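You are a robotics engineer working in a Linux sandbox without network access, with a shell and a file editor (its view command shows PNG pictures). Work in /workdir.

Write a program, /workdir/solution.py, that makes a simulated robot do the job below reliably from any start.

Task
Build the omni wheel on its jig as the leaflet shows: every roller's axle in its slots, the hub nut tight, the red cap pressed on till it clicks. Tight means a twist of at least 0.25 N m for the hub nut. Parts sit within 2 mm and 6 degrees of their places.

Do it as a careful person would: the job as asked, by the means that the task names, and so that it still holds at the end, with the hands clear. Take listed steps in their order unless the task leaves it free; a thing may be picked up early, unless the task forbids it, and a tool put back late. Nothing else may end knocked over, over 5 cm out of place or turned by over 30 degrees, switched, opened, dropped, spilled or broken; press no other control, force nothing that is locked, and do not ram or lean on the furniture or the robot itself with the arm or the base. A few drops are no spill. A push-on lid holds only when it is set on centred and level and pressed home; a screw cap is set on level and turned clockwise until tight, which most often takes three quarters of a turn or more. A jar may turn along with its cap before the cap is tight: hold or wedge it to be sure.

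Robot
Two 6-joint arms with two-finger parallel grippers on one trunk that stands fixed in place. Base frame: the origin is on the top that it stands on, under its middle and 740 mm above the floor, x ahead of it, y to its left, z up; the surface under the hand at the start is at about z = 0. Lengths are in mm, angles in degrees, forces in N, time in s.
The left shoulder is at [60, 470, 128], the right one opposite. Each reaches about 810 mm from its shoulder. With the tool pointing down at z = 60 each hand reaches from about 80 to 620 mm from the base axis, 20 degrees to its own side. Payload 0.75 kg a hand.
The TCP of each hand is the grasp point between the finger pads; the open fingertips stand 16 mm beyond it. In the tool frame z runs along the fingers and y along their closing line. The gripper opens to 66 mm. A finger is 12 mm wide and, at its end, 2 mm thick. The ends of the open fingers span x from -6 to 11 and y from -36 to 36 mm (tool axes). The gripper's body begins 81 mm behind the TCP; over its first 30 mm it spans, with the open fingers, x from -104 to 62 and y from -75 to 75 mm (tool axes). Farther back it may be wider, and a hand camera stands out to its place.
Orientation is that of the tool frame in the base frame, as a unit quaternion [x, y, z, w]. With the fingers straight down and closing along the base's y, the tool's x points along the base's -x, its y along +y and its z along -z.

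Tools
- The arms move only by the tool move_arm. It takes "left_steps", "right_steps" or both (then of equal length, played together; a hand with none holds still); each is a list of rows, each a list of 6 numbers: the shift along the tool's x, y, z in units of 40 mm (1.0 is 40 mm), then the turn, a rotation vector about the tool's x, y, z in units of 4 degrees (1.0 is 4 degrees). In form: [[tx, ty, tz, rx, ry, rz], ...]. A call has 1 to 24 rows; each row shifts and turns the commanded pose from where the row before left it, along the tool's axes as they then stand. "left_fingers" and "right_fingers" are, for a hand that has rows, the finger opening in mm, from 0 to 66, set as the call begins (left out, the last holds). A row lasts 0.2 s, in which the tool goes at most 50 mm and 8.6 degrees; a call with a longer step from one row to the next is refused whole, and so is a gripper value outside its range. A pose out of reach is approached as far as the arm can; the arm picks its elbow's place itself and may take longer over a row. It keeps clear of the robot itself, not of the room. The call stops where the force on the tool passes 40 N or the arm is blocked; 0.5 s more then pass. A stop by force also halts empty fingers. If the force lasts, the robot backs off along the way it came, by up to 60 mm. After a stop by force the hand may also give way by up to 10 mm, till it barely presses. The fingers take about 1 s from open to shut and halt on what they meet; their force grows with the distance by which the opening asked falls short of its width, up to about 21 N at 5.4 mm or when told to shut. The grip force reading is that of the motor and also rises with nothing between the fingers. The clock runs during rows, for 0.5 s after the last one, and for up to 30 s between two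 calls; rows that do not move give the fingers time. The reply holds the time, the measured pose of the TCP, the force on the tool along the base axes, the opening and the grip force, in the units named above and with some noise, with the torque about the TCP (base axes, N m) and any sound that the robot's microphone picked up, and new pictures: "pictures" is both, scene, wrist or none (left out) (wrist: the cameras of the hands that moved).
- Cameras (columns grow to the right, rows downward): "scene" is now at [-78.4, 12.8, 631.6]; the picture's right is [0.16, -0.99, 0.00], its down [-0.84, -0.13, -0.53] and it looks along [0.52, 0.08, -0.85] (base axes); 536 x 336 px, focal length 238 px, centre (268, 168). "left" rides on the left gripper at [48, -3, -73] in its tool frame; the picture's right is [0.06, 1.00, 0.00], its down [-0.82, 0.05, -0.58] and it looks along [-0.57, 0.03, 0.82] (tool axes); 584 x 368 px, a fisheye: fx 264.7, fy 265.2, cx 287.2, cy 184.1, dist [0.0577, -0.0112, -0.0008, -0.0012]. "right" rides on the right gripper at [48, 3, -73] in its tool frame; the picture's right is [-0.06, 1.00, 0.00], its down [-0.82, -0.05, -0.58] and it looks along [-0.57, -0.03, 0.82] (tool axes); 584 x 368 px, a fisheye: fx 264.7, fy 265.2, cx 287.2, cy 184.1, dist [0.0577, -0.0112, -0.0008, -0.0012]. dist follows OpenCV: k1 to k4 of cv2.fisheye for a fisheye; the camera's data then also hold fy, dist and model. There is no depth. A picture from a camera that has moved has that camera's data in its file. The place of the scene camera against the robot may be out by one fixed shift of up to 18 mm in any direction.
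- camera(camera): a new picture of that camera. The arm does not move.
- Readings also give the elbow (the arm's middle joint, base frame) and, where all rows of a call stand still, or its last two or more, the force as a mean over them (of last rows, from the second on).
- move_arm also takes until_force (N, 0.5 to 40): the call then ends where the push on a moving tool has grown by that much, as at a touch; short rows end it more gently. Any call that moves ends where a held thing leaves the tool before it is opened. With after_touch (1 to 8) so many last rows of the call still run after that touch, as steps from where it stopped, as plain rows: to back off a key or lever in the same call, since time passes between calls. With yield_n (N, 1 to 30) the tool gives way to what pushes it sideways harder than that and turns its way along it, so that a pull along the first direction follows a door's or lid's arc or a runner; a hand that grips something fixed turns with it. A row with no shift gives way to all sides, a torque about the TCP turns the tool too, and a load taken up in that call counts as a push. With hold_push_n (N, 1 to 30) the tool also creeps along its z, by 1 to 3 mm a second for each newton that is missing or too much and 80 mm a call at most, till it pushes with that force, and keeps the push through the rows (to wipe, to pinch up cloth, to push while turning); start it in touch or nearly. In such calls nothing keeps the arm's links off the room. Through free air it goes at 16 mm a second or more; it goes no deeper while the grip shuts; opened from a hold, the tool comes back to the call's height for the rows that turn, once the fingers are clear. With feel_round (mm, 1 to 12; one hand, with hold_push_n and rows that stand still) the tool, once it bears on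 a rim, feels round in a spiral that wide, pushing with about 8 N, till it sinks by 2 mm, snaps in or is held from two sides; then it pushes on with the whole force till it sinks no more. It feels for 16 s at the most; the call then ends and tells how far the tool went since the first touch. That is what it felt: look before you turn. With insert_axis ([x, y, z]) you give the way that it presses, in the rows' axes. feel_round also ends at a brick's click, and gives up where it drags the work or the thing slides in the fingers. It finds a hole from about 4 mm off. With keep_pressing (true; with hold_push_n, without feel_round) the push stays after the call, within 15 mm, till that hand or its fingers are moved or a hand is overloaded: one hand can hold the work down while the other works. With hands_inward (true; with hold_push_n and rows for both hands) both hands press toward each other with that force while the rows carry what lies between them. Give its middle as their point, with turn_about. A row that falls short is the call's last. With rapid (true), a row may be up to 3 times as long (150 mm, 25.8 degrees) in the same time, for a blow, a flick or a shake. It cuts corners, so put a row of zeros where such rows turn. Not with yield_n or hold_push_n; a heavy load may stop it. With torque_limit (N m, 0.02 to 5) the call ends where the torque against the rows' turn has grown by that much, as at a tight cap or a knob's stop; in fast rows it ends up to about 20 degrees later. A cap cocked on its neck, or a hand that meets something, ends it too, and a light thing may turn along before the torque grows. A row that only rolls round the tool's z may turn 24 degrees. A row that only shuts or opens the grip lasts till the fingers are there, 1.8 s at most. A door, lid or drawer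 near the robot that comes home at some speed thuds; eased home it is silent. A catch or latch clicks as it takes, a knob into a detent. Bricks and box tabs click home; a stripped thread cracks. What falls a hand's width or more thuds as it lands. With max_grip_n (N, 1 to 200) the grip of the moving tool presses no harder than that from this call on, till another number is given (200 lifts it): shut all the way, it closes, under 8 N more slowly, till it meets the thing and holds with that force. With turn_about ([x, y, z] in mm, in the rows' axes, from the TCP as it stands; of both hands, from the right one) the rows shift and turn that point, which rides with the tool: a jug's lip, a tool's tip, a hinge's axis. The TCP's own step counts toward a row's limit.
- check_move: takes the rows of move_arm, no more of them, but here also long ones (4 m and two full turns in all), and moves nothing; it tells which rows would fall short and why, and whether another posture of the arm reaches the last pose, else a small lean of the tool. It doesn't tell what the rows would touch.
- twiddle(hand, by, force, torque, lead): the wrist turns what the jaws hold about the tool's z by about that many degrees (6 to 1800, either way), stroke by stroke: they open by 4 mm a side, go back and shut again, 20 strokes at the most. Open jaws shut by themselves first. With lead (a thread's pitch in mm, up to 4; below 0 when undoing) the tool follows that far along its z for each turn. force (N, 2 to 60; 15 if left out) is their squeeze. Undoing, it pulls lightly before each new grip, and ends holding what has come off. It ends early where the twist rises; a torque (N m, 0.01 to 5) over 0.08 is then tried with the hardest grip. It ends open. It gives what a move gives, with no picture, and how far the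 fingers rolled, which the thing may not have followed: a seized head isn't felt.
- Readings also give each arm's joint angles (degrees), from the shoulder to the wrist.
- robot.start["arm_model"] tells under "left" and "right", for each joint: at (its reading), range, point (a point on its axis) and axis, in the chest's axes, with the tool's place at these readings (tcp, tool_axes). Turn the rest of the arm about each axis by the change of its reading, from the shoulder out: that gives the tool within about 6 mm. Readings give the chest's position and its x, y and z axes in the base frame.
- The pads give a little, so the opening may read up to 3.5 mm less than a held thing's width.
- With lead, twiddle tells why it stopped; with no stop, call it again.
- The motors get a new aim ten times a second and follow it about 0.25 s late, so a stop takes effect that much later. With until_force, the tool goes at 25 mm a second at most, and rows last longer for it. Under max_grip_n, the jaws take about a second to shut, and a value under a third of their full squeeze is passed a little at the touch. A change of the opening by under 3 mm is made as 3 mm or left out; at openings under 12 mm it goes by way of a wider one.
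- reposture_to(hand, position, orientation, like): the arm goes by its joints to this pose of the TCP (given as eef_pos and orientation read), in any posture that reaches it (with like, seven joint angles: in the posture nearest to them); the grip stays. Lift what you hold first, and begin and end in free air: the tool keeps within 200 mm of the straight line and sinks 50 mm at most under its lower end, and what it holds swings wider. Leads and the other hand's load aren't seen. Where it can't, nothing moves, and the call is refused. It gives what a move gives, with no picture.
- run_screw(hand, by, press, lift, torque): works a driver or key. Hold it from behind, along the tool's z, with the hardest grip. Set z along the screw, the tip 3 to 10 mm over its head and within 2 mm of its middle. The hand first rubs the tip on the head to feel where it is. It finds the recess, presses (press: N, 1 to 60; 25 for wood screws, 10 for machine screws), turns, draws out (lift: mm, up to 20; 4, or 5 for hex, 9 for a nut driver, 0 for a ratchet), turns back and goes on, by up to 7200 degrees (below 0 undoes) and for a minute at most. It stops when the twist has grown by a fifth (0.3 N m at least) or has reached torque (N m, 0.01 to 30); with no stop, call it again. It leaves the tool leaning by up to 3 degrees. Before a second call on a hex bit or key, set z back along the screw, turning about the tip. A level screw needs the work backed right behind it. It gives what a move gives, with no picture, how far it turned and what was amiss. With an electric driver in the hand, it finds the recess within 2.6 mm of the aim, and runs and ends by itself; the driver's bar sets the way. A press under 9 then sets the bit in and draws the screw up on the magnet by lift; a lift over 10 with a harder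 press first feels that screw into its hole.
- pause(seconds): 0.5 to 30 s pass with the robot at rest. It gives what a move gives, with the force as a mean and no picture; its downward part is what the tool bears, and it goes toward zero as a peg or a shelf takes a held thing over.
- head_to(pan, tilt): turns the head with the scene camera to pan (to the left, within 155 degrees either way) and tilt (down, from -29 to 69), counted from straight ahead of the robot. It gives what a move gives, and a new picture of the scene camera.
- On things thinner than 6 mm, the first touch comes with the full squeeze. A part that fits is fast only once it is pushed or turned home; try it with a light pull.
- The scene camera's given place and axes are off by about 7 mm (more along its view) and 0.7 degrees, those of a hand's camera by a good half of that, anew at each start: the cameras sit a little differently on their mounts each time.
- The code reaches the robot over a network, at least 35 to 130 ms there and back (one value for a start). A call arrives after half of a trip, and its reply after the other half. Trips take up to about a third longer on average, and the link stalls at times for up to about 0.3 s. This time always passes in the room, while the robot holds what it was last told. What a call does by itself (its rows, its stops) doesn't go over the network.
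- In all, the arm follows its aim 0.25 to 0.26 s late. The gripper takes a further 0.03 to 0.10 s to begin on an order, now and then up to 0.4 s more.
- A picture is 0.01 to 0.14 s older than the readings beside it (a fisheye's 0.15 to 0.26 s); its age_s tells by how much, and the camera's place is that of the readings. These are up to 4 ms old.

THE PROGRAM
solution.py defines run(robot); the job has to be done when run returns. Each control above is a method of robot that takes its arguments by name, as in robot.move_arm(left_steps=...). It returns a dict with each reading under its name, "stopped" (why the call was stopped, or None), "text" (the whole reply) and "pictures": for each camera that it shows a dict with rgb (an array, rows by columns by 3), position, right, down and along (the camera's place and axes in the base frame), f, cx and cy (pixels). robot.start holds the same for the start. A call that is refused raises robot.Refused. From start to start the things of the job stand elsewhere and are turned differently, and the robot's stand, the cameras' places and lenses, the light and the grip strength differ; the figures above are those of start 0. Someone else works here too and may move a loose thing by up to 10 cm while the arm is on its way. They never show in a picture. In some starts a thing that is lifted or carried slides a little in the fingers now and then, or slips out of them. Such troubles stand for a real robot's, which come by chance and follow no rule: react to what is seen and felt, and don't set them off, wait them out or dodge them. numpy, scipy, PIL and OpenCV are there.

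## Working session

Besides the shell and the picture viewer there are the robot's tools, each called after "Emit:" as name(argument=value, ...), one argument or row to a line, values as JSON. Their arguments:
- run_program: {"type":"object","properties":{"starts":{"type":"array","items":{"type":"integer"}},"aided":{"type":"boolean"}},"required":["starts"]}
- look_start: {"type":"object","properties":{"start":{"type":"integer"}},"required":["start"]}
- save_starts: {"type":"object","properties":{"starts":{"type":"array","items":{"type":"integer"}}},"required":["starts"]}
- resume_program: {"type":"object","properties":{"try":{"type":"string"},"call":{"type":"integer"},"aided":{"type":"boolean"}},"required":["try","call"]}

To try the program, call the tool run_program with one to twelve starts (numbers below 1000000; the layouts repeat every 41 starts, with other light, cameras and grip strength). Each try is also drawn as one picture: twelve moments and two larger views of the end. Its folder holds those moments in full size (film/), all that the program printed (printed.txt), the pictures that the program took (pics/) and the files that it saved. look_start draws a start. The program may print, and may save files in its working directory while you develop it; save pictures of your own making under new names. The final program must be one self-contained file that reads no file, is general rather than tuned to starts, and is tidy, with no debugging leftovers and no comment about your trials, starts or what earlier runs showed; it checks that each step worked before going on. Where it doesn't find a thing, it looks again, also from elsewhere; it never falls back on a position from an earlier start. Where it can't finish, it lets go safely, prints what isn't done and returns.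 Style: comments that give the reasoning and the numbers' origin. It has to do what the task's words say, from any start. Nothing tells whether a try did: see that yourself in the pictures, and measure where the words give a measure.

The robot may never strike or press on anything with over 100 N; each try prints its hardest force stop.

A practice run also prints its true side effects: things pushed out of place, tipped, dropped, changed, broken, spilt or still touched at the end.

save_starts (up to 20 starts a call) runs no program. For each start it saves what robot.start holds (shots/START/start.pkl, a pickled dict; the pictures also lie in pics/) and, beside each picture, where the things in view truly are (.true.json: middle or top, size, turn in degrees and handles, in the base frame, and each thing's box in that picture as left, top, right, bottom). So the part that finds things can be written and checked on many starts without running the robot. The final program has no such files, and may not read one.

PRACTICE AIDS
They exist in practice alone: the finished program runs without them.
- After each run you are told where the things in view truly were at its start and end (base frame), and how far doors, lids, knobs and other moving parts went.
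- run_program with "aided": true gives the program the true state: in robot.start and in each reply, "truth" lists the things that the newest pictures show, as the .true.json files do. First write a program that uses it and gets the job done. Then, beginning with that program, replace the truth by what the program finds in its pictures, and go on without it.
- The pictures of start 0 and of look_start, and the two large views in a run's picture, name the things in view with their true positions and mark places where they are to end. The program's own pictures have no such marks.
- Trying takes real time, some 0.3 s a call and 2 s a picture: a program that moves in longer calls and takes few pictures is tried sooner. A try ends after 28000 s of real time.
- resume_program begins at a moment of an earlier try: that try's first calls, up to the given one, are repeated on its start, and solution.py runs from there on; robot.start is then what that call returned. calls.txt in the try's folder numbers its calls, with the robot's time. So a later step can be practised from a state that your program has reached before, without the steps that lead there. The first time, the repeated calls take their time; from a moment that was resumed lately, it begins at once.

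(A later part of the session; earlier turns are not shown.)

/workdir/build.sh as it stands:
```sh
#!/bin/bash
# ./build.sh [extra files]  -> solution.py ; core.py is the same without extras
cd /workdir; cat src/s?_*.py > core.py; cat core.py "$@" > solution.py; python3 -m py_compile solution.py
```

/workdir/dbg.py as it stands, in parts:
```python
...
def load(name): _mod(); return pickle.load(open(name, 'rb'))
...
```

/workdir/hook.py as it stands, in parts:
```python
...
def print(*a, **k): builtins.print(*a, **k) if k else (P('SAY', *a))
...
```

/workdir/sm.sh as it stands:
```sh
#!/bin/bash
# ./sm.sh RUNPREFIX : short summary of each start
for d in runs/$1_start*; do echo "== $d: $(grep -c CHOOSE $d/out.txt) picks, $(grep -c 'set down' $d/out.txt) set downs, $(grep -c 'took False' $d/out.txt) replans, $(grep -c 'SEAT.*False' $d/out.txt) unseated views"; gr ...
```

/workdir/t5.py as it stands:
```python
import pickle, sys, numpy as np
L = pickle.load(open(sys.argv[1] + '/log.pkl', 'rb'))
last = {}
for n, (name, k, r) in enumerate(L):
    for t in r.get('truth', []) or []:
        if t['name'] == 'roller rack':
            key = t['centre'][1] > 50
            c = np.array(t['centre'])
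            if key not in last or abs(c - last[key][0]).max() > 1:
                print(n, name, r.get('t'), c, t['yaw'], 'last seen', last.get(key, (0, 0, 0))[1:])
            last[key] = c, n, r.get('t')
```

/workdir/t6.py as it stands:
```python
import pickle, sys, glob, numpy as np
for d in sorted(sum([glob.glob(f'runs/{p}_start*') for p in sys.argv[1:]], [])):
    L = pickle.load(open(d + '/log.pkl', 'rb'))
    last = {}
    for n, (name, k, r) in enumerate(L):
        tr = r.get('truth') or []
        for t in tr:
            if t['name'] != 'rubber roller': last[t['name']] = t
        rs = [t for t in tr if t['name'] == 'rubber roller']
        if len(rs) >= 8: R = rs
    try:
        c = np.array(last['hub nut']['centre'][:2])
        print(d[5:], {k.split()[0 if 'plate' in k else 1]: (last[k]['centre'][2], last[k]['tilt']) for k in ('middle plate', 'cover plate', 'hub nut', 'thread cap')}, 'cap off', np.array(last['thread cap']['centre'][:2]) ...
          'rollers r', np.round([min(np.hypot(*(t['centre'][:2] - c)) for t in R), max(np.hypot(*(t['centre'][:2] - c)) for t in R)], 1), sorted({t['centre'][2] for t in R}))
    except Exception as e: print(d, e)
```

View /workdir/m.png

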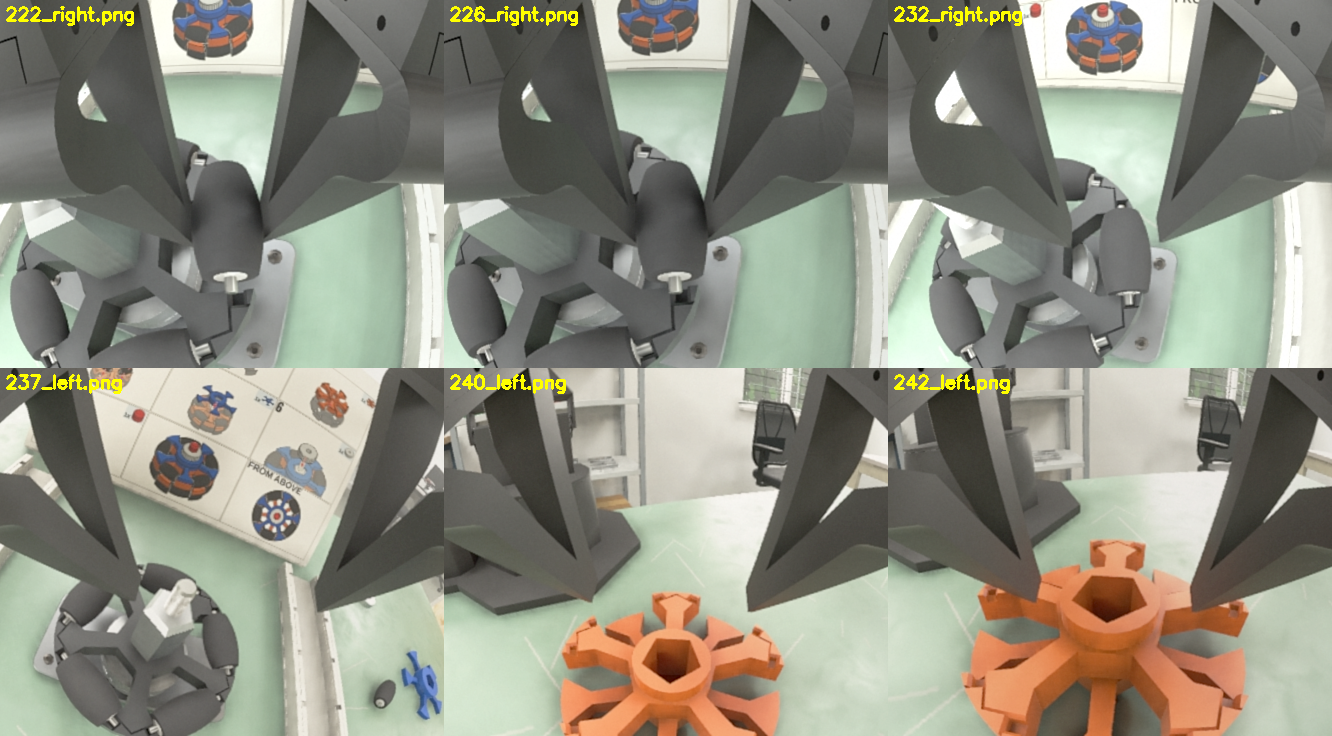

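```bash
cd /workdir && ./build.sh dbg.py hook.py
```

```text
(no output)
```

Emit:
run_program(
  starts=[1013,2051,2052,2053,2057,2060,2063,2065,2068,2070,2077,2082],
  aided=true,
)

```text
start 1013: the program ran to its end; ended at 1061 s after 727 calls; force stops 0; side effects: none; picture: runs/038_start1013/film.png
truly, at the start (base frame, mm): rubber roller middle [79.0, 268.0, 12.0], turned -20.0 degrees; rubber roller middle [286.0, 356.0, 12.0], turned 4.0 degrees; rubber roller middle [229.0, 463.0, 12.0], turned 112.0 degrees; rubber roller middle [110.0, 54.0, 12.0], turned 102.0 degrees; rubber roller middle [451.0, 90.0, 12.0], turned 87.0 degrees; rubber roller middle [146.0, -68.0, 12.0], turned -135.0 degrees; rubber roller middle [410.0, -1.0, 12.0], turned -98.0 degrees; rubber roller middle [430.0, 187.0, 12.0], turned 154.0 degrees; rubber roller middle [233.0, 2.0, 12.0], turned 165.0 degrees; rubber roller middle [427.0, -174.0, 12.0], turned 170.0 degrees; middle plate middle [385.0, 457.0, 18.0], turned -87.0 degrees; cover plate middle [267.0, -260.0, 9.0], turned -116.0 degrees; hub nut middle [539.0, -224.0, 6.0], turned 129.0 degrees; hub plate middle [298.0, 100.0, 66.0], turned -90.0 degrees; roller rack middle [340.0, -70.0, 10.0], turned -90.0 degrees; roller rack middle [340.0, 270.0, 10.0], turned -90.0 degrees
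truly, at the end (base frame, mm): rubber roller middle [287.0, 149.0, 71.0], turned 15.0 degrees; rubber roller middle [313.0, 51.0, 44.0], turned 15.0 degrees; rubber roller middle [250.0, 103.0, 71.0], turned 87.0 degrees; rubber roller middle [343.0, 127.0, 71.0], turned 123.0 degrees; rubber roller middle [260.0, 132.0, 44.0], turned 51.0 degrees; rubber roller middle [340.0, 69.0, 71.0], turned -129.0 degrees; rubber roller middle [351.0, 97.0, 44.0], turned -93.0 degrees; rubber roller middle [318.0, 148.0, 44.0], turned 159.0 degrees; rubber roller middle [258.0, 72.0, 44.0], turned 123.0 degrees; rubber roller middle [282.0, 52.0, 71.0], turned 159.0 degrees; middle plate middle [300.0, 100.0, 65.0], turned -165.0 degrees; cover plate middle [301.0, 102.0, 83.0], turned -21.0 degrees; hub nut middle [300.0, 100.0, 98.0], turned 100.0 degrees; thread cap middle [300.0, 100.0, 113.0], turned -126.0 degrees; roller rack middle [340.0, 270.0, 10.0], turned -90.0 degrees; hub plate middle [298.0, 100.0, 66.0], turned -93.0 degrees

start 2051: the program ran to its end; ended at 1070 s after 723 calls; force stops 0; side effects: none; picture: runs/038_start2051/film.png
truly, at the start (base frame, mm): rubber roller middle [134.0, 135.0, 12.0], turned -8.0 degrees; rubber roller middle [353.0, 98.0, 12.0], turned -161.0 degrees; rubber roller middle [22.0, 279.0, 12.0], turned 9.0 degrees; rubber roller middle [363.0, 184.0, 12.0], turned -171.0 degrees; rubber roller middle [476.0, 435.0, 12.0], turned 104.0 degrees; rubber roller middle [227.0, -8.0, 12.0], turned 171.0 degrees; rubber roller middle [101.0, 51.0, 12.0], turned 52.0 degrees; rubber roller middle [93.0, -128.0, 12.0], turned -44.0 degrees; rubber roller middle [407.0, -222.0, 12.0], turned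 -178.0 degrees; rubber roller middle [334.0, -179.0, 12.0], turned 86.0 degrees; middle plate middle [331.0, 410.0, 18.0], turned -22.0 degrees; cover plate middle [211.0, -319.0, 9.0], turned 100.0 degrees; hub nut middle [379.0, 36.0, 6.0], turned 88.0 degrees; thread cap middle [236.0, 192.0, 7.0], turned 26.0 degrees; roller rack middle [290.0, -70.0, 10.0], turned -90.0 degrees; roller rack middle [290.0, 270.0, 10.0], turned -90.0 degrees
truly, at the end (base frame, mm): rubber roller middle [268.0, 148.0, 44.0], turned -21.0 degrees; rubber roller middle [264.0, 51.0, 44.0], turned -165.0 degrees; rubber roller middle [236.0, 149.0, 71.0], turned 15.0 degrees; rubber roller middle [207.0, 72.0, 44.0], turned 123.0 degrees; rubber roller middle [290.0, 69.0, 71.0], turned 51.0 degrees; rubber roller middle [301.0, 98.0, 44.0], turned -93.0 degrees; rubber roller middle [211.0, 132.0, 44.0], turned 51.0 degrees; rubber roller middle [199.0, 102.0, 71.0], turned 87.0 degrees; rubber roller middle [232.0, 52.0, 71.0], turned 159.0 degrees; rubber roller middle [292.0, 128.0, 71.0], turned 124.0 degrees; middle plate middle [250.0, 100.0, 65.0], turned -93.0 degrees; cover plate middle [251.0, 102.0, 83.0], turned -21.0 degrees; hub nut middle [250.0, 100.0, 98.0], turned 80.0 degrees; thread cap middle [250.0, 100.0, 113.0], turned 13.0 degrees; roller rack middle [290.0, 270.0, 10.0], turned -90.0 degrees; hub plate middle [248.0, 100.0, 66.0], turned -93.0 degrees

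start 2052: the program ran to its end; ended at 976 s after 685 calls; force stops 0; side effects: none; picture: runs/038_start2052/film.png
truly, at the start (base frame, mm): rubber roller middle [94.0, 86.0, 12.0], turned -177.0 degrees; rubber roller middle [128.0, 26.0, 12.0], turned 1.0 degrees; rubber roller middle [366.0, 378.0, 12.0], turned -12.0 degrees; rubber roller middle [432.0, 187.0, 12.0], turned 0.0 degrees; rubber roller middle [280.0, 360.0, 12.0], turned 147.0 degrees; rubber roller middle [421.0, 120.0, 12.0], turned -18.0 degrees; rubber roller middle [370.0, -12.0, 12.0], turned -124.0 degrees; rubber roller middle [201.0, 140.0, 12.0], turned -82.0 degrees; rubber roller middle [495.0, -175.0, 12.0], turned -5.0 degrees; rubber roller middle [433.0, 48.0, 12.0], turned 120.0 degrees; middle plate middle [241.0, 519.0, 18.0], turned 122.0 degrees; cover plate middle [332.0, -246.0, 9.0], turned 37.0 degrees; hub nut middle [575.0, -188.0, 6.0], turned 122.0 degrees; thread cap middle [181.0, 263.0, 7.0], turned -50.0 degrees; hub plate middle [298.0, 100.0, 66.0], turned -90.0 degrees; roller rack middle [340.0, -70.0, 10.0], turned -90.0 degrees
truly, at the end (base frame, mm): rubber roller middle [340.0, 69.0, 71.0], turned -129.0 degrees; rubber roller middle [286.0, 149.0, 71.0], turned 15.0 degrees; rubber roller middle [342.0, 128.0, 71.0], turned -57.0 degrees; rubber roller middle [318.0, 147.0, 44.0], turned -20.0 degrees; rubber roller middle [249.0, 102.0, 71.0], turned 88.0 degrees; rubber roller middle [315.0, 51.0, 44.0], turned -164.0 degrees; rubber roller middle [260.0, 132.0, 44.0], turned -128.0 degrees; rubber roller middle [351.0, 99.0, 44.0], turned -92.0 degrees; rubber roller middle [282.0, 53.0, 71.0], turned -21.0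 degrees; rubber roller middle [258.0, 72.0, 44.0], turned 124.0 degrees; middle plate middle [300.0, 100.0, 65.0], turned 51.0 degrees; cover plate middle [298.0, 99.0, 83.0], turned 124.0 degrees; hub nut middle [300.0, 100.0, 98.0], turned 133.0 degrees; thread cap middle [300.0, 100.0, 113.0], turned -50.0 degrees; roller rack middle [340.0, 270.0, 10.0], turned -90.0 degrees; hub plate middle [298.0, 100.0, 66.0], turned -92.0 degrees

start 2053: the program ran to its end; ended at 1083 s after 767 calls; force stops 0; side effects: none; picture: runs/038_start2053/film.png
truly, at the start (base frame, mm): rubber roller middle [131.0, -4.0, 12.0], turned -180.0 degrees; rubber roller middle [192.0, 55.0, 12.0], turned 144.0 degrees; rubber roller middle [472.0, 238.0, 12.0], turned 60.0 degrees; rubber roller middle [331.0, 225.0, 12.0], turned 0.0 degrees; rubber roller middle [121.0, 122.0, 12.0], turned 98.0 degrees; rubber roller middle [366.0, -144.0, 12.0], turned 62.0 degrees; rubber roller middle [275.0, -227.0, 16.0], turned 32.0 degrees; rubber roller middle [368.0, -235.0, 12.0], turned -140.0 degrees; rubber roller middle [390.0, -416.0, 12.0], turned 132.0 degrees; rubber roller middle [367.0, 12.0, 12.0], turned -53.0 degrees; middle plate middle [174.0, 305.0, 18.0], turned -75.0 degrees; cover plate middle [237.0, -474.0, 9.0], turned 120.0 degrees; hub nut middle [139.0, -81.0, 6.0], turned -14.0 degrees; thread cap middle [406.0, 241.0, 7.0], turned -9.0 degrees; roller rack middle [290.0, 120.0, 10.0], turned -90.0 degrees; hub plate middle [248.0, -50.0, 66.0], turned -90.0 degrees
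truly, at the end (base frame, mm): rubber roller middle [263.0, -99.0, 44.0], turned -165.0 degrees; rubber roller middle [208.0, -79.0, 44.0], turned 123.0 degrees; rubber roller middle [199.0, -48.0, 71.0], turned 88.0 degrees; rubber roller middle [237.0, -1.0, 71.0], turned 16.0 degrees; rubber roller middle [268.0, -3.0, 44.0], turned 159.0 degrees; rubber roller middle [210.0, -18.0, 44.0], turned 51.0 degrees; rubber roller middle [233.0, -98.0, 71.0], turned -20.0 degrees; rubber roller middle [291.0, -81.0, 71.0], turned -128.0 degrees; rubber roller middle [292.0, -21.0, 71.0], turned 124.0 degrees; rubber roller middle [301.0, -53.0, 44.0], turned -92.0 degrees; middle plate middle [250.0, -50.0, 65.0], turned -164.0 degrees; cover plate middle [251.0, -52.0, 83.0], turned -164.0 degrees; hub nut middle [250.0, -50.0, 98.0], turned -41.0 degrees; thread cap middle [250.0, -50.0, 113.0], turned -54.0 degrees; roller rack middle [196.0, -263.0, 10.0], turned -70.0 degrees; roller rack middle [290.0, 120.0, 10.0], turned -90.0 degrees

start 2057: the program ran to its end; ended at 973 s after 645 calls; force stops 0; side effects: none; picture: runs/038_start2057/film.png
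truly, at the start (base frame, mm): rubber roller middle [377.0, 245.0, 12.0], turned -12.0 degrees; rubber roller middle [389.0, -39.0, 12.0], turned -87.0 degrees; rubber roller middle [395.0, 388.0, 12.0], turned 72.0 degrees; rubber roller middle [473.0, 373.0, 12.0], turned 112.0 degrees; rubber roller middle [227.0, 249.0, 12.0], turned 62.0 degrees; rubber roller middle [569.0, -264.0, 12.0], turned 8.0 degrees; rubber roller middle [417.0, 88.0, 12.0], turned 48.0 degrees; rubber roller middle [151.0, -55.0, 12.0], turned -93.0 degrees; rubber roller middle [185.0, 30.0, 12.0], turned -38.0 degrees; rubber roller middle [466.0, -299.0, 12.0], turned 134.0 degrees; middle plate middle [266.0, 406.0, 18.0], turned -166.0 degrees; cover plate middle [205.0, -357.0, 9.0], turned 175.0 degrees; hub nut middle [169.0, -226.0, 6.0], turned 64.0 degrees; thread cap middle [432.0, -63.0, 7.0], turned 32.0 degrees; hub plate middle [298.0, 0.0, 66.0], turned -90.0 degrees; roller rack middle [340.0, 170.0, 10.0], turned -90.0 degrees
truly, at the end (base frame, mm): rubber roller middle [249.0, 1.0, 71.0], turned -91.0 degrees; rubber roller middle [351.0, -2.0, 44.0], turned -92.0 degrees; rubber roller middle [285.0, 49.0, 71.0], turned 17.0 degrees; rubber roller middle [342.0, 29.0, 71.0], turned -55.0 degrees; rubber roller middle [318.0, 48.0, 44.0], turned -19.0 degrees; rubber roller middle [341.0, -31.0, 71.0], turned 53.0 degrees; rubber roller middle [260.0, 31.0, 44.0], turned 52.0 degrees; rubber roller middle [315.0, -49.0, 44.0], turned -164.0 degrees; rubber roller middle [258.0, -28.0, 44.0], turned -56.0 degrees; rubber roller middle [284.0, -48.0, 71.0], turned 161.0 degrees; middle plate middle [300.0, 0.0, 65.0], turned -163.0 degrees; cover plate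 middle [298.0, -1.0, 83.0], turned 123.0 degrees; hub nut middle [300.0, 0.0, 98.0], turned 18.0 degrees; thread cap middle [300.0, 0.0, 113.0], turned 28.0 degrees; roller rack middle [340.0, 170.0, 10.0], turned -90.0 degrees; roller rack middle [340.0, -170.0, 10.0], turned -90.0 degrees

start 2060: the program ran to its end; ended at 995 s after 662 calls; force stops 0; side effects: none; picture: runs/038_start2060/film.png
truly, at the start (base frame, mm): rubber roller middle [411.0, 253.0, 12.0], turned 110.0 degrees; rubber roller middle [138.0, -18.0, 12.0], turned -72.0 degrees; rubber roller middle [191.0, 91.0, 12.0], turned -152.0 degrees; rubber roller middle [357.0, 175.0, 16.0], turned 171.0 degrees; rubber roller middle [104.0, 197.0, 12.0], turned -83.0 degrees; rubber roller middle [307.0, -224.0, 12.0], turned 12.0 degrees; rubber roller middle [193.0, -39.0, 12.0], turned 95.0 degrees; rubber roller middle [414.0, -14.0, 12.0], turned -54.0 degrees; rubber roller middle [48.0, -95.0, 12.0], turned -28.0 degrees; rubber roller middle [401.0, -83.0, 12.0], turned -28.0 degrees; middle plate middle [332.0, 379.0, 18.0], turned 110.0 degrees; cover plate middle [166.0, -306.0, 9.0], turned 176.0 degrees; hub nut middle [542.0, -325.0, 6.0], turned -91.0 degrees; thread cap middle [519.0, 343.0, 7.0], turned -144.0 degrees; roller rack middle [340.0, 170.0, 10.0], turned -90.0 degrees; roller rack middle [340.0, -170.0, 10.0], turned -90.0 degrees
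truly, at the end (base frame, mm): rubber roller middle [249.0, 0.0, 71.0], turned 89.0 degrees; rubber roller middle [351.0, -3.0, 44.0], turned -93.0 degrees; rubber roller middle [317.0, 48.0, 44.0], turned 159.0 degrees; rubber roller middle [284.0, 49.0, 71.0], turned -163.0 degrees; rubber roller middle [342.0, 29.0, 71.0], turned -55.0 degrees; rubber roller middle [283.0, -48.0, 71.0], turned -19.0 degrees; rubber roller middle [258.0, -28.0, 44.0], turned 123.0 degrees; rubber roller middle [260.0, 31.0, 44.0], turned -128.0 degrees; rubber roller middle [340.0, -31.0, 71.0], turned -127.0 degrees; rubber roller middle [313.0, -49.0, 44.0], turned 16.0 degrees; middle plate middle [300.0, 0.0, 65.0], turned 125.0 degrees; cover plate middle [301.0, -2.0, 83.0], turned -163.0 degrees; hub nut middle [300.0, 0.0, 98.0], turned -15.0 degrees; thread cap middle [300.0, 0.0, 113.0], turned 135.0 degrees; roller rack middle [340.0, 170.0, 10.0], turned -90.0 degrees; roller rack middle [340.0, -170.0, 10.0], turned -90.0 degrees

start 2063: the program ran to its end; ended at 1014 s after 698 calls; force stops 0; side effects: none; picture: runs/038_start2063/film.png
truly, at the start (base frame, mm): rubber roller middle [392.0, 382.0, 12.0], turned 148.0 degrees; rubber roller middle [136.0, 64.0, 12.0], turned -128.0 degrees; rubber roller middle [102.0, 172.0, 12.0], turned -126.0 degrees; rubber roller middle [375.0, 103.0, 12.0], turned -180.0 degrees; rubber roller middle [395.0, 256.0, 12.0], turned -77.0 degrees; rubber roller middle [163.0, -43.0, 12.0], turned 141.0 degrees; rubber roller middle [426.0, -38.0, 12.0], turned -69.0 degrees; rubber roller middle [194.0, -167.0, 13.0], turned 22.0 degrees; rubber roller middle [275.0, -279.0, 12.0], turned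 71.0 degrees; rubber roller middle [342.0, -283.0, 12.0], turned 20.0 degrees; middle plate middle [215.0, 370.0, 18.0], turned 167.0 degrees; cover plate middle [170.0, -333.0, 9.0], turned 6.0 degrees; hub nut middle [440.0, -252.0, 6.0], turned 110.0 degrees; thread cap middle [491.0, 234.0, 7.0], turned -111.0 degrees; hub plate middle [298.0, 0.0, 66.0], turned -90.0 degrees; roller rack middle [328.0, -170.0, 10.0], turned -89.0 degrees
truly, at the end (base frame, mm): rubber roller middle [342.0, 28.0, 71.0], turned 124.0 degrees; rubber roller middle [260.0, 32.0, 44.0], turned -129.0 degrees; rubber roller middle [351.0, -3.0, 44.0], turned -92.0 degrees; rubber roller middle [318.0, 48.0, 44.0], turned 159.0 degrees; rubber roller middle [286.0, 49.0, 71.0], turned -165.0 degrees; rubber roller middle [313.0, -49.0, 44.0], turned -165.0 degrees; rubber roller middle [257.0, -28.0, 44.0], turned -56.0 degrees; rubber roller middle [282.0, -48.0, 71.0], turned -20.0 degrees; rubber roller middle [340.0, -31.0, 71.0], turned 51.0 degrees; rubber roller middle [249.0, 2.0, 71.0], turned 87.0 degrees; middle plate middle [300.0, 0.0, 65.0], turned -165.0 degrees; cover plate middle [298.0, -1.0, 83.0], turned 123.0 degrees; hub nut middle [300.0, 0.0, 98.0], turned 90.0 degrees; thread cap middle [300.0, 0.0, 113.0], turned 128.0 degrees; roller rack middle [328.0, -169.0, 10.0], turned -89.0 degrees; roller rack middle [340.0, 170.0, 10.0], turned -90.0 degrees

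start 2065: the program ran to its end; ended at 1132 s after 780 calls; force stops 0; side effects: none; picture: runs/038_start2065/film.png
truly, at the start (base frame, mm): rubber roller middle [449.0, -12.0, 12.0], turned -104.0 degrees; rubber roller middle [439.0, -99.0, 12.0], turned 176.0 degrees; rubber roller middle [105.0, 39.0, 12.0], turned 122.0 degrees; rubber roller middle [363.0, 246.0, 12.0], turned -79.0 degrees; rubber roller middle [193.0, 40.0, 12.0], turned -169.0 degrees; rubber roller middle [97.0, -124.0, 12.0], turned -76.0 degrees; rubber roller middle [161.0, -73.0, 12.0], turned -149.0 degrees; rubber roller middle [387.0, -396.0, 12.0], turned 136.0 degrees; rubber roller middle [501.0, -299.0, 12.0], turned -126.0 degrees; rubber roller middle [358.0, -207.0, 16.0], turned -17.0 degrees; middle plate middle [226.0, 315.0, 18.0], turned 147.0 degrees; cover plate middle [271.0, -394.0, 9.0], turned -89.0 degrees; hub nut middle [418.0, -323.0, 6.0], turned 118.0 degrees; thread cap middle [82.0, 151.0, 7.0], turned 25.0 degrees; hub plate middle [298.0, -50.0, 66.0], turned -90.0 degrees; roller rack middle [343.0, -211.0, 10.0], turned -93.0 degrees
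truly, at the end (base frame, mm): rubber roller middle [351.0, -52.0, 44.0], turned -93.0 degrees; rubber roller middle [258.0, -78.0, 44.0], turned 123.0 degrees; rubber roller middle [281.0, -97.0, 71.0], turned 159.0 degrees; rubber roller middle [319.0, -3.0, 44.0], turned -21.0 degrees; rubber roller middle [261.0, -18.0, 44.0], turned -129.0 degrees; rubber roller middle [249.0, -47.0, 71.0], turned -93.0 degrees; rubber roller middle [313.0, -99.0, 44.0], turned -165.0 degrees; rubber roller middle [288.0, -1.0, 71.0], turned -165.0 degrees; rubber roller middle [343.0, -23.0, 71.0], turned -57.0 degrees; rubber roller middle [339.0, -83.0, 71.0], turned 50.0 degrees; middle plate middle [300.0, -50.0, 65.0], turned 51.0 degrees; cover plate middle [301.0, -48.0, 83.0], turned -21.0 degrees; hub nut middle [300.0, -50.0, 98.0], turned 94.0 degrees; thread cap middle [300.0, -50.0, 113.0], turned 26.0 degrees; roller rack middle [344.0, -210.0, 10.0], turned -93.0 degrees; roller rack middle [340.0, 120.0, 10.0], turned -90.0 degrees

start 2068: the program ran to its end; ended at 1125 s after 753 calls; force stops 0; side effects: none; picture: runs/038_start2068/film.png
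truly, at the start (base frame, mm): rubber roller middle [115.0, 26.0, 12.0], turned 94.0 degrees; rubber roller middle [422.0, 190.0, 12.0], turned -168.0 degrees; rubber roller middle [193.0, 40.0, 12.0], turned -92.0 degrees; rubber roller middle [191.0, 171.0, 12.0], turned -31.0 degrees; rubber roller middle [426.0, 60.0, 12.0], turned 24.0 degrees; rubber roller middle [267.0, -180.0, 12.0], turned -94.0 degrees; rubber roller middle [162.0, -41.0, 12.0], turned -167.0 degrees; rubber roller middle [259.0, -18.0, 12.0], turned -155.0 degrees; rubber roller middle [141.0, -133.0, 12.0], turned -51.0 degrees; rubber roller middle [323.0, -193.0, 12.0], turned 145.0 degrees; middle plate middle [382.0, 546.0, 18.0], turned 153.0 degrees; cover plate middle [261.0, -320.0, 9.0], turned -113.0 degrees; hub nut middle [433.0, -230.0, 6.0], turned 176.0 degrees; thread cap middle [364.0, 96.0, 7.0], turned -165.0 degrees; hub plate middle [298.0, 100.0, 66.0], turned -90.0 degrees; roller rack middle [340.0, -70.0, 10.0], turned -90.0 degrees
truly, at the end (base frame, mm): rubber roller middle [249.0, 101.0, 71.0], turned 88.0 degrees; rubber roller middle [257.0, 73.0, 44.0], turned 124.0 degrees; rubber roller middle [351.0, 98.0, 44.0], turned -92.0 degrees; rubber roller middle [317.0, 148.0, 44.0], turned -21.0 degrees; rubber roller middle [313.0, 51.0, 44.0], turned 16.0 degrees; rubber roller middle [283.0, 52.0, 71.0], turned -20.0 degrees; rubber roller middle [261.0, 132.0, 44.0], turned -129.0 degrees; rubber roller middle [287.0, 149.0, 71.0], turned -164.0 degrees; rubber roller middle [342.0, 128.0, 71.0], turned -56.0 degrees; rubber roller middle [340.0, 68.0, 71.0], turned 52.0 degrees; middle plate middle [300.0, 100.0, 65.0], turned 52.0 degrees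; cover plate middle [301.0, 102.0, 83.0], turned -20.0 degrees; hub nut middle [300.0, 100.0, 98.0], turned -167.0 degrees; thread cap middle [300.0, 100.0, 113.0], turned 180.0 degrees; roller rack middle [340.0, 270.0, 10.0], turned -90.0 degrees; hub plate middle [298.0, 100.0, 66.0], turned -92.0 degrees

start 2070: the program ran to its end; ended at 977 s after 654 calls; force stops 0; side effects: none; picture: runs/038_start2070/film.png
truly, at the start (base frame, mm): rubber roller middle [120.0, 49.0, 12.0], turned -53.0 degrees; rubber roller middle [81.0, 124.0, 12.0], turned 143.0 degrees; rubber roller middle [463.0, 90.0, 12.0], turned -42.0 degrees; rubber roller middle [79.0, 235.0, 12.0], turned 171.0 degrees; rubber roller middle [428.0, -24.0, 12.0], turned 78.0 degrees; rubber roller middle [312.0, -100.0, 12.0], turned -180.0 degrees; rubber roller middle [197.0, -273.0, 12.0], turned 152.0 degrees; rubber roller middle [130.0, -61.0, 12.0], turned 152.0 degrees; rubber roller middle [396.0, 91.0, 12.0], turned 121.0 degrees; rubber roller middle [391.0, -91.0, 12.0], turned 2.0 degrees; middle plate middle [219.0, 370.0, 18.0], turned 10.0 degrees; cover plate middle [359.0, -319.0, 9.0], turned -158.0 degrees; hub nut middle [489.0, -319.0, 6.0], turned -89.0 degrees; thread cap middle [385.0, 317.0, 7.0], turned -157.0 degrees; hub plate middle [298.0, 0.0, 66.0], turned -90.0 degrees; roller rack middle [340.0, 170.0, 10.0], turned -90.0 degrees
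truly, at the end (base frame, mm): rubber roller middle [343.0, 27.0, 71.0], turned -56.0 degrees; rubber roller middle [340.0, -32.0, 71.0], turned 51.0 degrees; rubber roller middle [249.0, 1.0, 71.0], turned -93.0 degrees; rubber roller middle [286.0, 48.0, 71.0], turned -165.0 degrees; rubber roller middle [351.0, -3.0, 44.0], turned 87.0 degrees; rubber roller middle [258.0, -28.0, 44.0], turned 123.0 degrees; rubber roller middle [281.0, -48.0, 71.0], turned 159.0 degrees; rubber roller middle [318.0, 48.0, 44.0], turned 160.0 degrees; rubber roller middle [260.0, 32.0, 44.0], turned 51.0 degrees; rubber roller middle [313.0, -50.0, 44.0], turned 16.0 degrees; middle plate middle [300.0, 0.0, 65.0], turned -21.0 degrees; cover plate middle [302.0, 0.0, 83.0], turned -93.0 degrees; hub nut middle [300.0, 0.0, 98.0], turned -92.0 degrees; thread cap middle [300.0, 0.0, 113.0], turned 140.0 degrees; roller rack middle [340.0, 170.0, 10.0], turned -90.0 degrees; roller rack middle [340.0, -170.0, 10.0], turned -90.0 degrees

start 2077: the program ran to its end; ended at 1053 s after 730 calls; force stops 0; side effects: none; picture: runs/038_start2077/film.png
truly, at the start (base frame, mm): rubber roller middle [285.0, 165.0, 12.0], turned -57.0 degrees; rubber roller middle [372.0, 167.0, 12.0], turned -70.0 degrees; rubber roller middle [533.0, 169.0, 12.0], turned 159.0 degrees; rubber roller middle [160.0, 146.0, 12.0], turned 128.0 degrees; rubber roller middle [152.0, -17.0, 12.0], turned 15.0 degrees; rubber roller middle [442.0, -184.0, 12.0], turned -56.0 degrees; rubber roller middle [136.0, -144.0, 12.0], turned -19.0 degrees; rubber roller middle [169.0, -255.0, 12.0], turned -19.0 degrees; rubber roller middle [332.0, -376.0, 12.0], turned -170.0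 degrees; rubber roller middle [536.0, -445.0, 12.0], turned -167.0 degrees; middle plate middle [208.0, 321.0, 18.0], turned -158.0 degrees; cover plate middle [250.0, -503.0, 9.0], turned -133.0 degrees; hub nut middle [396.0, -109.0, 6.0], turned 152.0 degrees; thread cap middle [381.0, 310.0, 7.0], turned -92.0 degrees; roller rack middle [340.0, 70.0, 10.0], turned -90.0 degrees; hub plate middle [298.0, -100.0, 66.0], turned -90.0 degrees
truly, at the end (base frame, mm): rubber roller middle [287.0, -51.0, 71.0], turned -165.0 degrees; rubber roller middle [343.0, -72.0, 71.0], turned -57.0 degrees; rubber roller middle [249.0, -98.0, 71.0], turned 87.0 degrees; rubber roller middle [339.0, -132.0, 71.0], turned 51.0 degrees; rubber roller middle [257.0, -128.0, 44.0], turned -57.0 degrees; rubber roller middle [281.0, -147.0, 71.0], turned 159.0 degrees; rubber roller middle [313.0, -149.0, 44.0], turned -165.0 degrees; rubber roller middle [260.0, -69.0, 44.0], turned -129.0 degrees; middle plate middle [300.0, -100.0, 65.0], turned 123.0 degrees; cover plate middle [302.0, -100.0, 83.0], turned -93.0 degrees; hub nut middle [300.0, -100.0, 98.0], turned 165.0 degrees; thread cap middle [300.0, -100.0, 113.0], turned 179.0 degrees; roller rack middle [340.0, -270.0, 10.0], turned -90.0 degrees; hub plate middle [298.0, -100.0, 66.0], turned -93.0 degrees

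start 2082: the program ran to its end; ended at 984 s after 661 calls; force stops 0; side effects: none; picture: runs/038_start2082/film.png
truly, at the start (base frame, mm): rubber roller middle [149.0, 192.0, 12.0], turned 174.0 degrees; rubber roller middle [431.0, 65.0, 12.0], turned 132.0 degrees; rubber roller middle [507.0, 328.0, 12.0], turned -69.0 degrees; rubber roller middle [421.0, 276.0, 12.0], turned -58.0 degrees; rubber roller middle [296.0, 96.0, 12.0], turned -160.0 degrees; rubber roller middle [164.0, 29.0, 12.0], turned 24.0 degrees; rubber roller middle [414.0, -273.0, 12.0], turned -106.0 degrees; rubber roller middle [194.0, -294.0, 12.0], turned 177.0 degrees; rubber roller middle [188.0, -41.0, 12.0], turned -6.0 degrees; rubber roller middle [457.0, -60.0, 12.0], turned -151.0 degrees; middle plate middle [255.0, 398.0, 18.0], turned -23.0 degrees; cover plate middle [387.0, -390.0, 9.0], turned 95.0 degrees; hub nut middle [324.0, -266.0, 6.0], turned 177.0 degrees; thread cap middle [391.0, -6.0, 7.0], turned -104.0 degrees; roller rack middle [340.0, -170.0, 10.0], turned -90.0 degrees; hub plate middle [298.0, 0.0, 66.0], turned -90.0 degrees
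truly, at the end (base frame, mm): rubber roller middle [343.0, 28.0, 71.0], turned 123.0 degrees; rubber roller middle [351.0, -3.0, 44.0], turned 87.0 degrees; rubber roller middle [288.0, 49.0, 71.0], turned -165.0 degrees; rubber roller middle [249.0, 2.0, 71.0], turned -93.0 degrees; rubber roller middle [318.0, 48.0, 44.0], turned 159.0 degrees; rubber roller middle [313.0, -49.0, 44.0], turned 15.0 degrees; rubber roller middle [339.0, -33.0, 71.0], turned -129.0 degrees; rubber roller middle [281.0, -47.0, 71.0], turned 159.0 degrees; rubber roller middle [257.0, -28.0, 44.0], turned -57.0 degrees; rubber roller middle [260.0, 31.0, 44.0], turned -129.0 degrees; middle plate middle [300.0, 0.0, 65.0], turned -21.0 degrees; cover plate middle [301.0, -2.0, 83.0], turned -166.0 degrees; hub nut middle [300.0, 0.0, 98.0], turned 69.0 degrees; thread cap middle [300.0, 0.0, 113.0], turned -126.0 degrees; roller rack middle [340.0, 170.0, 10.0], turned -90.0 degrees; roller rack middle [340.0, -170.0, 10.0], turned -90.0 degrees
```

```bash
cd /workdir && ./sm.sh 038 | grep -v -E "END cpu|is built|SAY truth \[\]" | cut -c1-140; python3 t6.py 038 | cut -c1-200; python3 t5.py runs/038_start2053; python3 t5.py runs/038_start2065
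```

```text
== runs/038_start1013: 15 picks, 1 set downs, 0 replans, 2 unseated views
[627 932s] SAY The nut bears a twist of 0.46 N m.
[639 952s] SAY the left arm has no clear way
[690 1013s]    pressed False [1.3, -3.0, 22.3] ([300.0, 99.0, 114.0], -126.0, 2)
[721 1048s]    pressed True [3.7, -5.4, 26.4] ([300.0, 100.0, 113.0], -126.0, 2)
== runs/038_start2051: 17 picks, 2 set downs, 1 replans, 0 unseated views
[385 628s] SEARCH roller
[652 981s] SAY The nut bears a twist of 0.34 N m.
[693 1029s]    pressed False [3.3, -5.4, 18.8] ([250.0, 100.0, 115.0], 13.0, 2)
[717 1056s]    pressed True [0.2, -1.2, 23.9] ([250.0, 100.0, 113.0], 13.0, 1)
== runs/038_start2052: 15 picks, 0 set downs, 1 replans, 3 unseated views
[596 867s] SAY The nut bears a twist of 0.42 N m.
[648 929s]    pressed False [-1.8, 0.6, 21.3] ([300.0, 99.0, 114.0], -49.0, 1)
[679 962s]    pressed True [3.2, -4.3, 25.8] ([300.0, 100.0, 113.0], -50.0, 2)
== runs/038_start2053: 16 picks, 2 set downs, 0 replans, 0 unseated views
[368 586s] PEEK roller [ 279.38 -232.85   15.26    0.39   -1.48   34.74]
[372 598s] SAY no roller could be reached
[375 602s] SHOVE [ 277.9  -229.84   16.14    0.02   -0.08   32.35]
[382 622s] PEEK roller [ 285.93 -242.51   16.14    0.02   -0.08   32.35]
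[384 623s] SAY no roller could be reached
[671 968s] SAY The nut bears a twist of 0.42 N m.
[730 1032s]    pressed False [2.2, -7.6, 35.7] ([250.0, -50.0, 114.0], -54.0, 2)
[761 1069s]    pressed True [0.0, -0.4, 26.6] ([250.0, -50.0, 113.0], -54.0, 2)
== runs/038_start2057: 14 picks, 0 set downs, 0 replans, 1 unseated views
[598 910s] SAY The nut bears a twist of 0.44 N m.
[639 961s]    pressed True [1.8, 4.7, 21.8] ([300.0, 0.0, 113.0], 28.0, 0)
== runs/038_start2060: 15 picks, 1 set downs, 0 replans, 0 unseated views
[611 930s] SAY The nut bears a twist of 0.46 N m.
[656 980s]    pressed True [0.1, -6.1, 28.1] ([300.0, 0.0, 113.0], 135.0, 1)
== runs/038_start2063: 15 picks, 0 set downs, 1 replans, 0 unseated views
[629 921s] SAY The nut bears a twist of 0.43 N m.
[693 1004s]    pressed True [3.6, -6.5, 23.9] ([300.0, 0.0, 113.0], 128.0, 2)
== runs/038_start2065: 19 picks, 1 set downs, 1 replans, 0 unseated views
[348 571s] PEEK roller [ 359.4  -210.68   16.04    0.92   -0.13  161.82]
[350 574s] SAY no roller could be reached
[360 593s] SAY the fingers do not get down to the roller
[372 613s] SAY the fingers do not get down to the roller
[382 629s] SAY the fingers do not get down to the roller
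[666 989s] SAY The nut bears a twist of 0.43 N m.
[733 1070s]    pressed False [7.1, -5.7, 35.4] ([299.0, -50.0, 114.0], 25.0, 3)
[774 1118s]    pressed True [2.2, 5.5, 27.3] ([300.0, -50.0, 113.0], 26.0, 3)
== runs/038_start2068: 17 picks, 1 set downs, 1 replans, 1 unseated views
[195 337s] SAY the fingers do not get down to the roller
[411 667s] SHOVE [253.57 -17.72  13.52   0.01  -0.04  24.57]
[417 691s] PEEK roller [247.34  -4.08  13.52   0.01  -0.04  24.57]
[419 693s] SAY no roller could be reached
[674 1028s] SAY The nut bears a twist of 0.45 N m.
[717 1078s]    pressed False [2.6, -7.3, 24.0] ([300.0, 100.0, 114.0], -180.0, 1)
[747 1111s]    pressed True [4.5, -6.1, 26.0] ([300.0, 100.0, 113.0], 180.0, 4)
== runs/038_start2070: 15 picks, 0 set downs, 0 replans, 0 unseated views
[405 673s] SAY   [405] STOP stopped in row 7 (right hand): the held thing left the tool; the commanded pose is now the measured one
[405 673s] SAY the right arm was stopped: stopped in row 7 (right hand): the held thing left the tool; the commanded pose is now the measure
[606 910s] SAY The nut bears a twist of 0.44 N m.
[648 961s]    pressed True [5.0, -7.4, 21.4] ([300.0, 0.0, 113.0], 140.0, 2)
== runs/038_start2077: 17 picks, 2 set downs, 1 replans, 0 unseated views
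[385 616s] SEARCH roller
[626 916s] SAY The nut bears a twist of 0.43 N m.
[690 1006s]    pressed False [5.0, 3.7, 23.5] ([300.0, -100.0, 114.0], 178.0, 0)
[724 1040s]    pressed True [5.7, 2.8, 27.4] ([299.0, -100.0, 114.0], 179.0, 4)
== runs/038_start2082: 16 picks, 1 set downs, 1 replans, 0 unseated views
[374 608s] SEARCH roller
[618 925s] SAY The nut bears a twist of 0.48 N m.
[656 974s]    pressed True [3.7, 9.5, 17.8] ([300.0, 0.0, 113.0], -126.0, 3)
038_start1013 {'middle': (65.0, 0), 'cover': (83.0, 0), 'nut': (98.0, 0), 'cap': (113.0, 0)} cap off [0. 0.] rollers r [50.1 51.3] [44.0, 71.0]
038_start2051 {'middle': (65.0, 0), 'cover': (83.0, 0), 'nut': (98.0, 0), 'cap': (113.0, 0)} cap off [0. 0.] rollers r [50.4 51.3] [44.0, 71.0]
038_start2052 {'middle': (65.0, 0), 'cover': (83.0, 0), 'nut': (98.0, 0), 'cap': (113.0, 0)} cap off [0. 0.] rollers r [50.3 51.2] [44.0, 71.0]
038_start2053 {'middle': (65.0, 0), 'cover': (83.0, 0), 'nut': (98.0, 0), 'cap': (113.0, 0)} cap off [0. 0.] rollers r [50.3 51.4] [44.0, 71.0]
038_start2057 {'middle': (65.0, 0), 'cover': (83.0, 0), 'nut': (98.0, 0), 'cap': (113.0, 0)} cap off [0. 0.] rollers r [50.5 51.4] [44.0, 71.0]
038_start2060 {'middle': (65.0, 0), 'cover': (83.0, 0), 'nut': (98.0, 0), 'cap': (113.0, 0)} cap off [0. 0.] rollers r [50.5 51.5] [44.0, 71.0]
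038_start2063 {'middle': (65.0, 0), 'cover': (83.0, 0), 'nut': (98.0, 0), 'cap': (113.0, 0)} cap off [0. 0.] rollers r [50.5 51.3] [44.0, 71.0]
038_start2065 {'middle': (65.0, 0), 'cover': (83.0, 0), 'nut': (98.0, 0), 'cap': (113.0, 0)} cap off [0. 0.] rollers r [50.4 51.1] [44.0, 71.0]
038_start2068 {'middle': (65.0, 0), 'cover': (83.0, 0), 'nut': (98.0, 0), 'cap': (113.0, 0)} cap off [0. 0.] rollers r [50.4 51.2] [44.0, 71.0]
038_start2070 {'middle': (65.0, 0), 'cover': (83.0, 0), 'nut': (98.0, 0), 'cap': (113.0, 0)} cap off [0. 0.] rollers r [50.  51.7] [44.0, 71.0]
038_start2077 {'middle': (65.0, 0), 'cover': (83.0, 0), 'nut': (98.0, 0), 'cap': (113.0, 0)} cap off [0. 0.] rollers r [50.3 51.3] [44.0, 71.0]
038_start2082 {'middle': (65.0, 0), 'cover': (83.0, 0), 'nut': (98.0, 0), 'cap': (113.0, 0)} cap off [0. 0.] rollers r [50.4 51.3] [44.0, 71.0]
0 start 0.0 [290. 120.  10.] -90.0 last seen (0, 0)
1 move_arm 4.4 [ 196. -262.   10.] -70.0 last seen (0, 0)
0 start 0.0 [ 343. -211.   10.] -93.0 last seen (0, 0)
5 move_arm 12.1 [340. 120.  10.] -90.0 last seen (0, 0)
```

```bash
cd /workdir && awk -F'[][ ]' '$2>=340 && $2<=405' runs/038_start2065/out.txt | cut -c1-190; echo; awk -F'[][ ]' '$2>=625 && $2<=660' runs/038_start1013/out.txt | cut -c1-190; echo;  awk -F'[][ ]' '$2>=180 && $2<=205' runs/038_start2068/out.txt | cut -c1-190;  grep twists runs/038_start2051/out.txt | tail -3
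```

```text
[340 562s]    sink left -0.2 [2.6, 4.2, 0.6]
[341 562s]    held 22.7 0.84 119 [-0.01 -0.    0.01  0.   -0.06  0.07] 
[341 562s]    wheel r 0.77 429 [-0.22 -0.39 -0.23 -0.18  0.01  0.03] yaw 179.0 
[342 563s]    settle 1 [-0.17  0.17  0.13] [-0.6   0.39 -0.13]
[344 566s]    sink left 0.3 [-2.6, -2.6, -2.2]
[344 566s]    lowered [-1.53 -1.05  0.79 -1.41  0.58 -0.13] [-2.6, -2.6, -2.2]
[348 571s]    wheel r 0.81 564 [-0.1   0.03 -0.11 -0.03  0.07 -0.  ] yaw 178.8 
[348 571s]   SEAT roller True 0.94 98 [-1.1  -0.11  0.02 -0.    0.21  0.13] ([283.0, -99.0, 71.0], 162.0, 1)
[348 571s] NO CHOICE [array([ 359.4 , -210.68,   16.04,    0.92,   -0.13,  161.82])]
[348 571s] PEEK roller [ 359.4  -210.68   16.04    0.92   -0.13  161.82]
[350 574s] SAY no roller could be reached
[353 579s] SAY truth []
[353 579s] CHOOSE roller right [ 360.22 -211.88   16.27  161.75] grip 13 cost 2.65 lean 1 of 1 cpu 0.4
[358 590s]    settle 0 [ 0.78  0.75 -0.05] [-0.07  0.09  0.02]
[360 593s]    sink left 6.6 [0.9, -0.6, 10.9]
[360 593s] SAY the fingers do not get down to the roller
[363 597s] SAY truth []
[363 597s] CHOOSE roller right [ 361.   -210.29   16.59  163.26] grip 13 cost 5.19 lean 9 of 1 cpu 0.4
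[365 600s]  took False 61.8
[365 600s] CHOOSE roller right [ 360.93 -209.91   16.67  161.84] grip 13 cost 5.03 lean 9 of 1 cpu 0.4
[370 609s]    settle 0 [ 0.57 -0.11 -0.05] [-0.03  0.2  -0.08]
[372 613s]    sink left 8.2 [-3.4, -5.4, 6.2]
[372 613s] SAY the fingers do not get down to the roller
[375 617s] SAY truth []
[375 617s] CHOOSE roller right [ 361.09 -209.31   16.61  162.05] grip 13 cost 6.38 lean 9 of 1 cpu 0.4
[380 625s]    settle 0 [ 0.42  0.77 -0.05] [-0.1   0.17  0.42]
[382 629s]    sink left 8.3 [-3.5, -4.3, 10.0]
[382 629s] SAY the fingers do not get down to the roller
[385 633s] SAY truth []
[385 633s] CHOOSE roller right [ 361.96 -208.91   16.55  162.77] grip 13 cost 5.82 lean 0 of 1 cpu 0.4
[390 641s]    settle 0 [ 0.15 -0.22 -0.03] [-0.04 -0.09 -0.13]
[392 644s]    sink left -0.5 [0.0, 0.1, -0.1]
[395 648s]    held 48.6 0.98 86 [-0.05 -0.91  0.26 -0.    0.04 -0.34] 
[395 648s]  took True 48.6
[400 659s]    sink left 2.2 [-0.4, -0.3, 0.4]
[404 663s]  set down [ 141.5  -119.77   12.82    0.08   -0.3    30.25]
[404 663s] CHOOSE roller right [ 141.5  -119.77   12.82   30.25] grip 0 cost 0.19 lean 0 of 1 cpu 0.2

[627 932s]    twists 7 [0.02, 0.05, 0.17] [0.02, 0.05, 0.17, 0.07, 0.31, 0.44, 0.51] q6 -139
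[627 932s] SAY The nut bears a twist of 0.46 N m.
[628 935s] CHOOSE cap left [606.47 340.43   0.5   -0.  ] grip 0 cost 0.91 lean 1 of 1 cpu 0.2
[635 947s]    settle 1 [-0.25  0.11  1.67] [ 0.26  0.36 -0.03]
[636 949s]    sink left 0.8 [4.5, -1.1, 0.4]
[639 952s]    held 16.8 0.76 99 [ 0.18  0.15  0.91  1.11  0.14 -0.  ] 
[639 952s]  took True 16.8
[639 952s]  build [  0.    0.  106.3] cost 0.43 q [ -58.52   29.42   74.16    4.51   76.89 -140.97]
[639 952s] SAY the left arm has no clear way
[643 957s]    held 16.8 0.76 99 [-0.13  0.03  0.26  0.05 -0.1   0.  ] 
[648 969s]    sink left 3.1 [2.5, -0.8, 5.8]
[652 973s]  set down [438.94 359.38   1.1    0.5   -0.29   0.  ]
[652 973s] SAY truth []
[652 973s] CHOOSE cap left [438.94 359.38   1.1    0.  ] grip 0 cost 0.02 lean 1 of 1 cpu 0.2
[657 980s]    settle 0 [ 0.29  0.71 -0.03] [ 0.18 -0.04 -0.05]
[659 982s]    sink left -0.7 [-2.6, 1.2, -1.0]

[180 315s]    settle 6 [ 0.07 -0.1   0.96] [0.87 0.47 0.53]
[182 318s]    sink left 0.6 [1.3, -1.1, -0.4]
[183 319s]    lowered [-0.79  0.09 -0.46  0.28  0.   -0.1 ] [3.3, -9.3, -0.2]
[187 323s]    wheel l 0.83 379 [-0.2   0.04 -0.07  0.1   0.06 -0.01] yaw 179.9 
[187 323s]   SEAT roller True 0.84 103 [-1.07  0.12  0.83  0.    0.7  -0.06] ([259.0, 71.0, 44.0], 126.0, 12)
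[187 323s] CHOOSE roller left [255.08 -19.35  13.69  24.55] grip 5 cost 1.33 lean 16 of 7 cpu 0.5
[193 334s]    settle 1 [ 0.06 -0.27  0.56] [-0.03 -0.2   0.17]
[195 337s]    sink left 6.3 [0.0, 1.7, 3.7]
[195 337s] SAY the fingers do not get down to the roller
[198 341s] SAY truth []
[198 341s] CHOOSE roller left [156.22 -44.96  14.47  14.05] grip 0 cost 0.02 lean 1 of 7 cpu 0.4
[203 350s]    settle 0 [ 0.7  -0.7  -0.02] [-0.06 -0.14  0.18]
[204 352s]    sink left 0.2 [-1.2, 3.5, -0.9]
[581 920s]    twists 49 [0.01, 0.03, 0.06] [0.06, 0.07, 0.05, 0.06, 0.07, 0.03, 0.08, 0.07, 0.06] q6 157
[645 973s]    twists 60 [0.01, 0.01, 0.05] [0.39, 0.44, 0.39, 0.4, 0.36, 0.21, 0.3, 0.26, 0.27] q6 136
[652 981s]    twists 4 [0.02, 0.02, 0.39] [0.02, 0.02, 0.39, 0.39] q6 -152
```

```bash
cd /workdir && grep -h BEGUN runs/0{27,28,33,34,35,36,38}_start*/out.txt | python3 -c "
import sys, collections
c=collections.Counter()
for l in sys.stdin: c[tuple(l.count(\"'\"+k+\"'\") for k in ('leaflet','rack','middle','cover','nut','cap','roller'))]+=1
for k,v in c.most_common(): print(k,v)"
cat > t7.py <<'E'
import pickle, sys, glob, numpy as np
# when do untouched things move?
for d in sorted(sum([glob.glob(f'runs/{p}_start*') for p in sys.argv[1:]], [])):
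    try: L = pickle.load(open(d + '/log.pkl', 'rb'))
    except Exception: continue
    known = []; out = []; t = 0; hands = []
    for n, (name, k, r) in enumerate(L):
        t = r.get('t', t)
        for s in ('left', 'right'):
            if s + '_eef_pos' in r: hands.append((n, np.array(r[s + '_eef_pos'])))
        for th in r.get('truth') or []:
            c = np.array(th['centre'])
            if c[2] > 25: continue
            m = [x for x in known if x[0] == th['name'] and np.linalg.norm(x[1] - c) < 8]
            if m: m[0][2] = t; continue
            near = min([np.linalg.norm(h - c) for k_, h in hands if k_ > n - 6])
            if n and near > 110 and (th['name'] != 'rubber roller' and any(x[0] == th['name'] and np.linalg.norm(x[1]-c) < 130 for x in known) or th['name'] == 'rubber roller' and sum(x[0] == th['name'] for x in known) >= 10): out.append((th['name'], n, t))
            known.append([th['name'], c, t])
    print(d[5:], out)
E
python3 t7.py 027 028 033 036 038 | grep -v '\[\]' | cut -c1-170
```

```text
(1, 2, 1, 1, 1, 1, 10) 53
(1, 2, 1, 1, 1, 1, 9) 6
(1, 2, 1, 1, 1, 1, 11) 4
(1, 3, 1, 1, 1, 1, 11) 1
027_start49 [('thread cap', 108, 189.3)]
027_start57 [('thread cap', 88, 159.8)]
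028_start48 [('rubber roller', 43, 107.0)]
028_start81 [('rubber roller', 238, 443.1)]
036_start19 [('rubber roller', 114, 243.5)]
036_start34 [('rubber roller', 45, 115.9)]
036_start5 [('rubber roller', 109, 225.6)]
038_start2077 [('rubber roller', 70, 151.6)]
```

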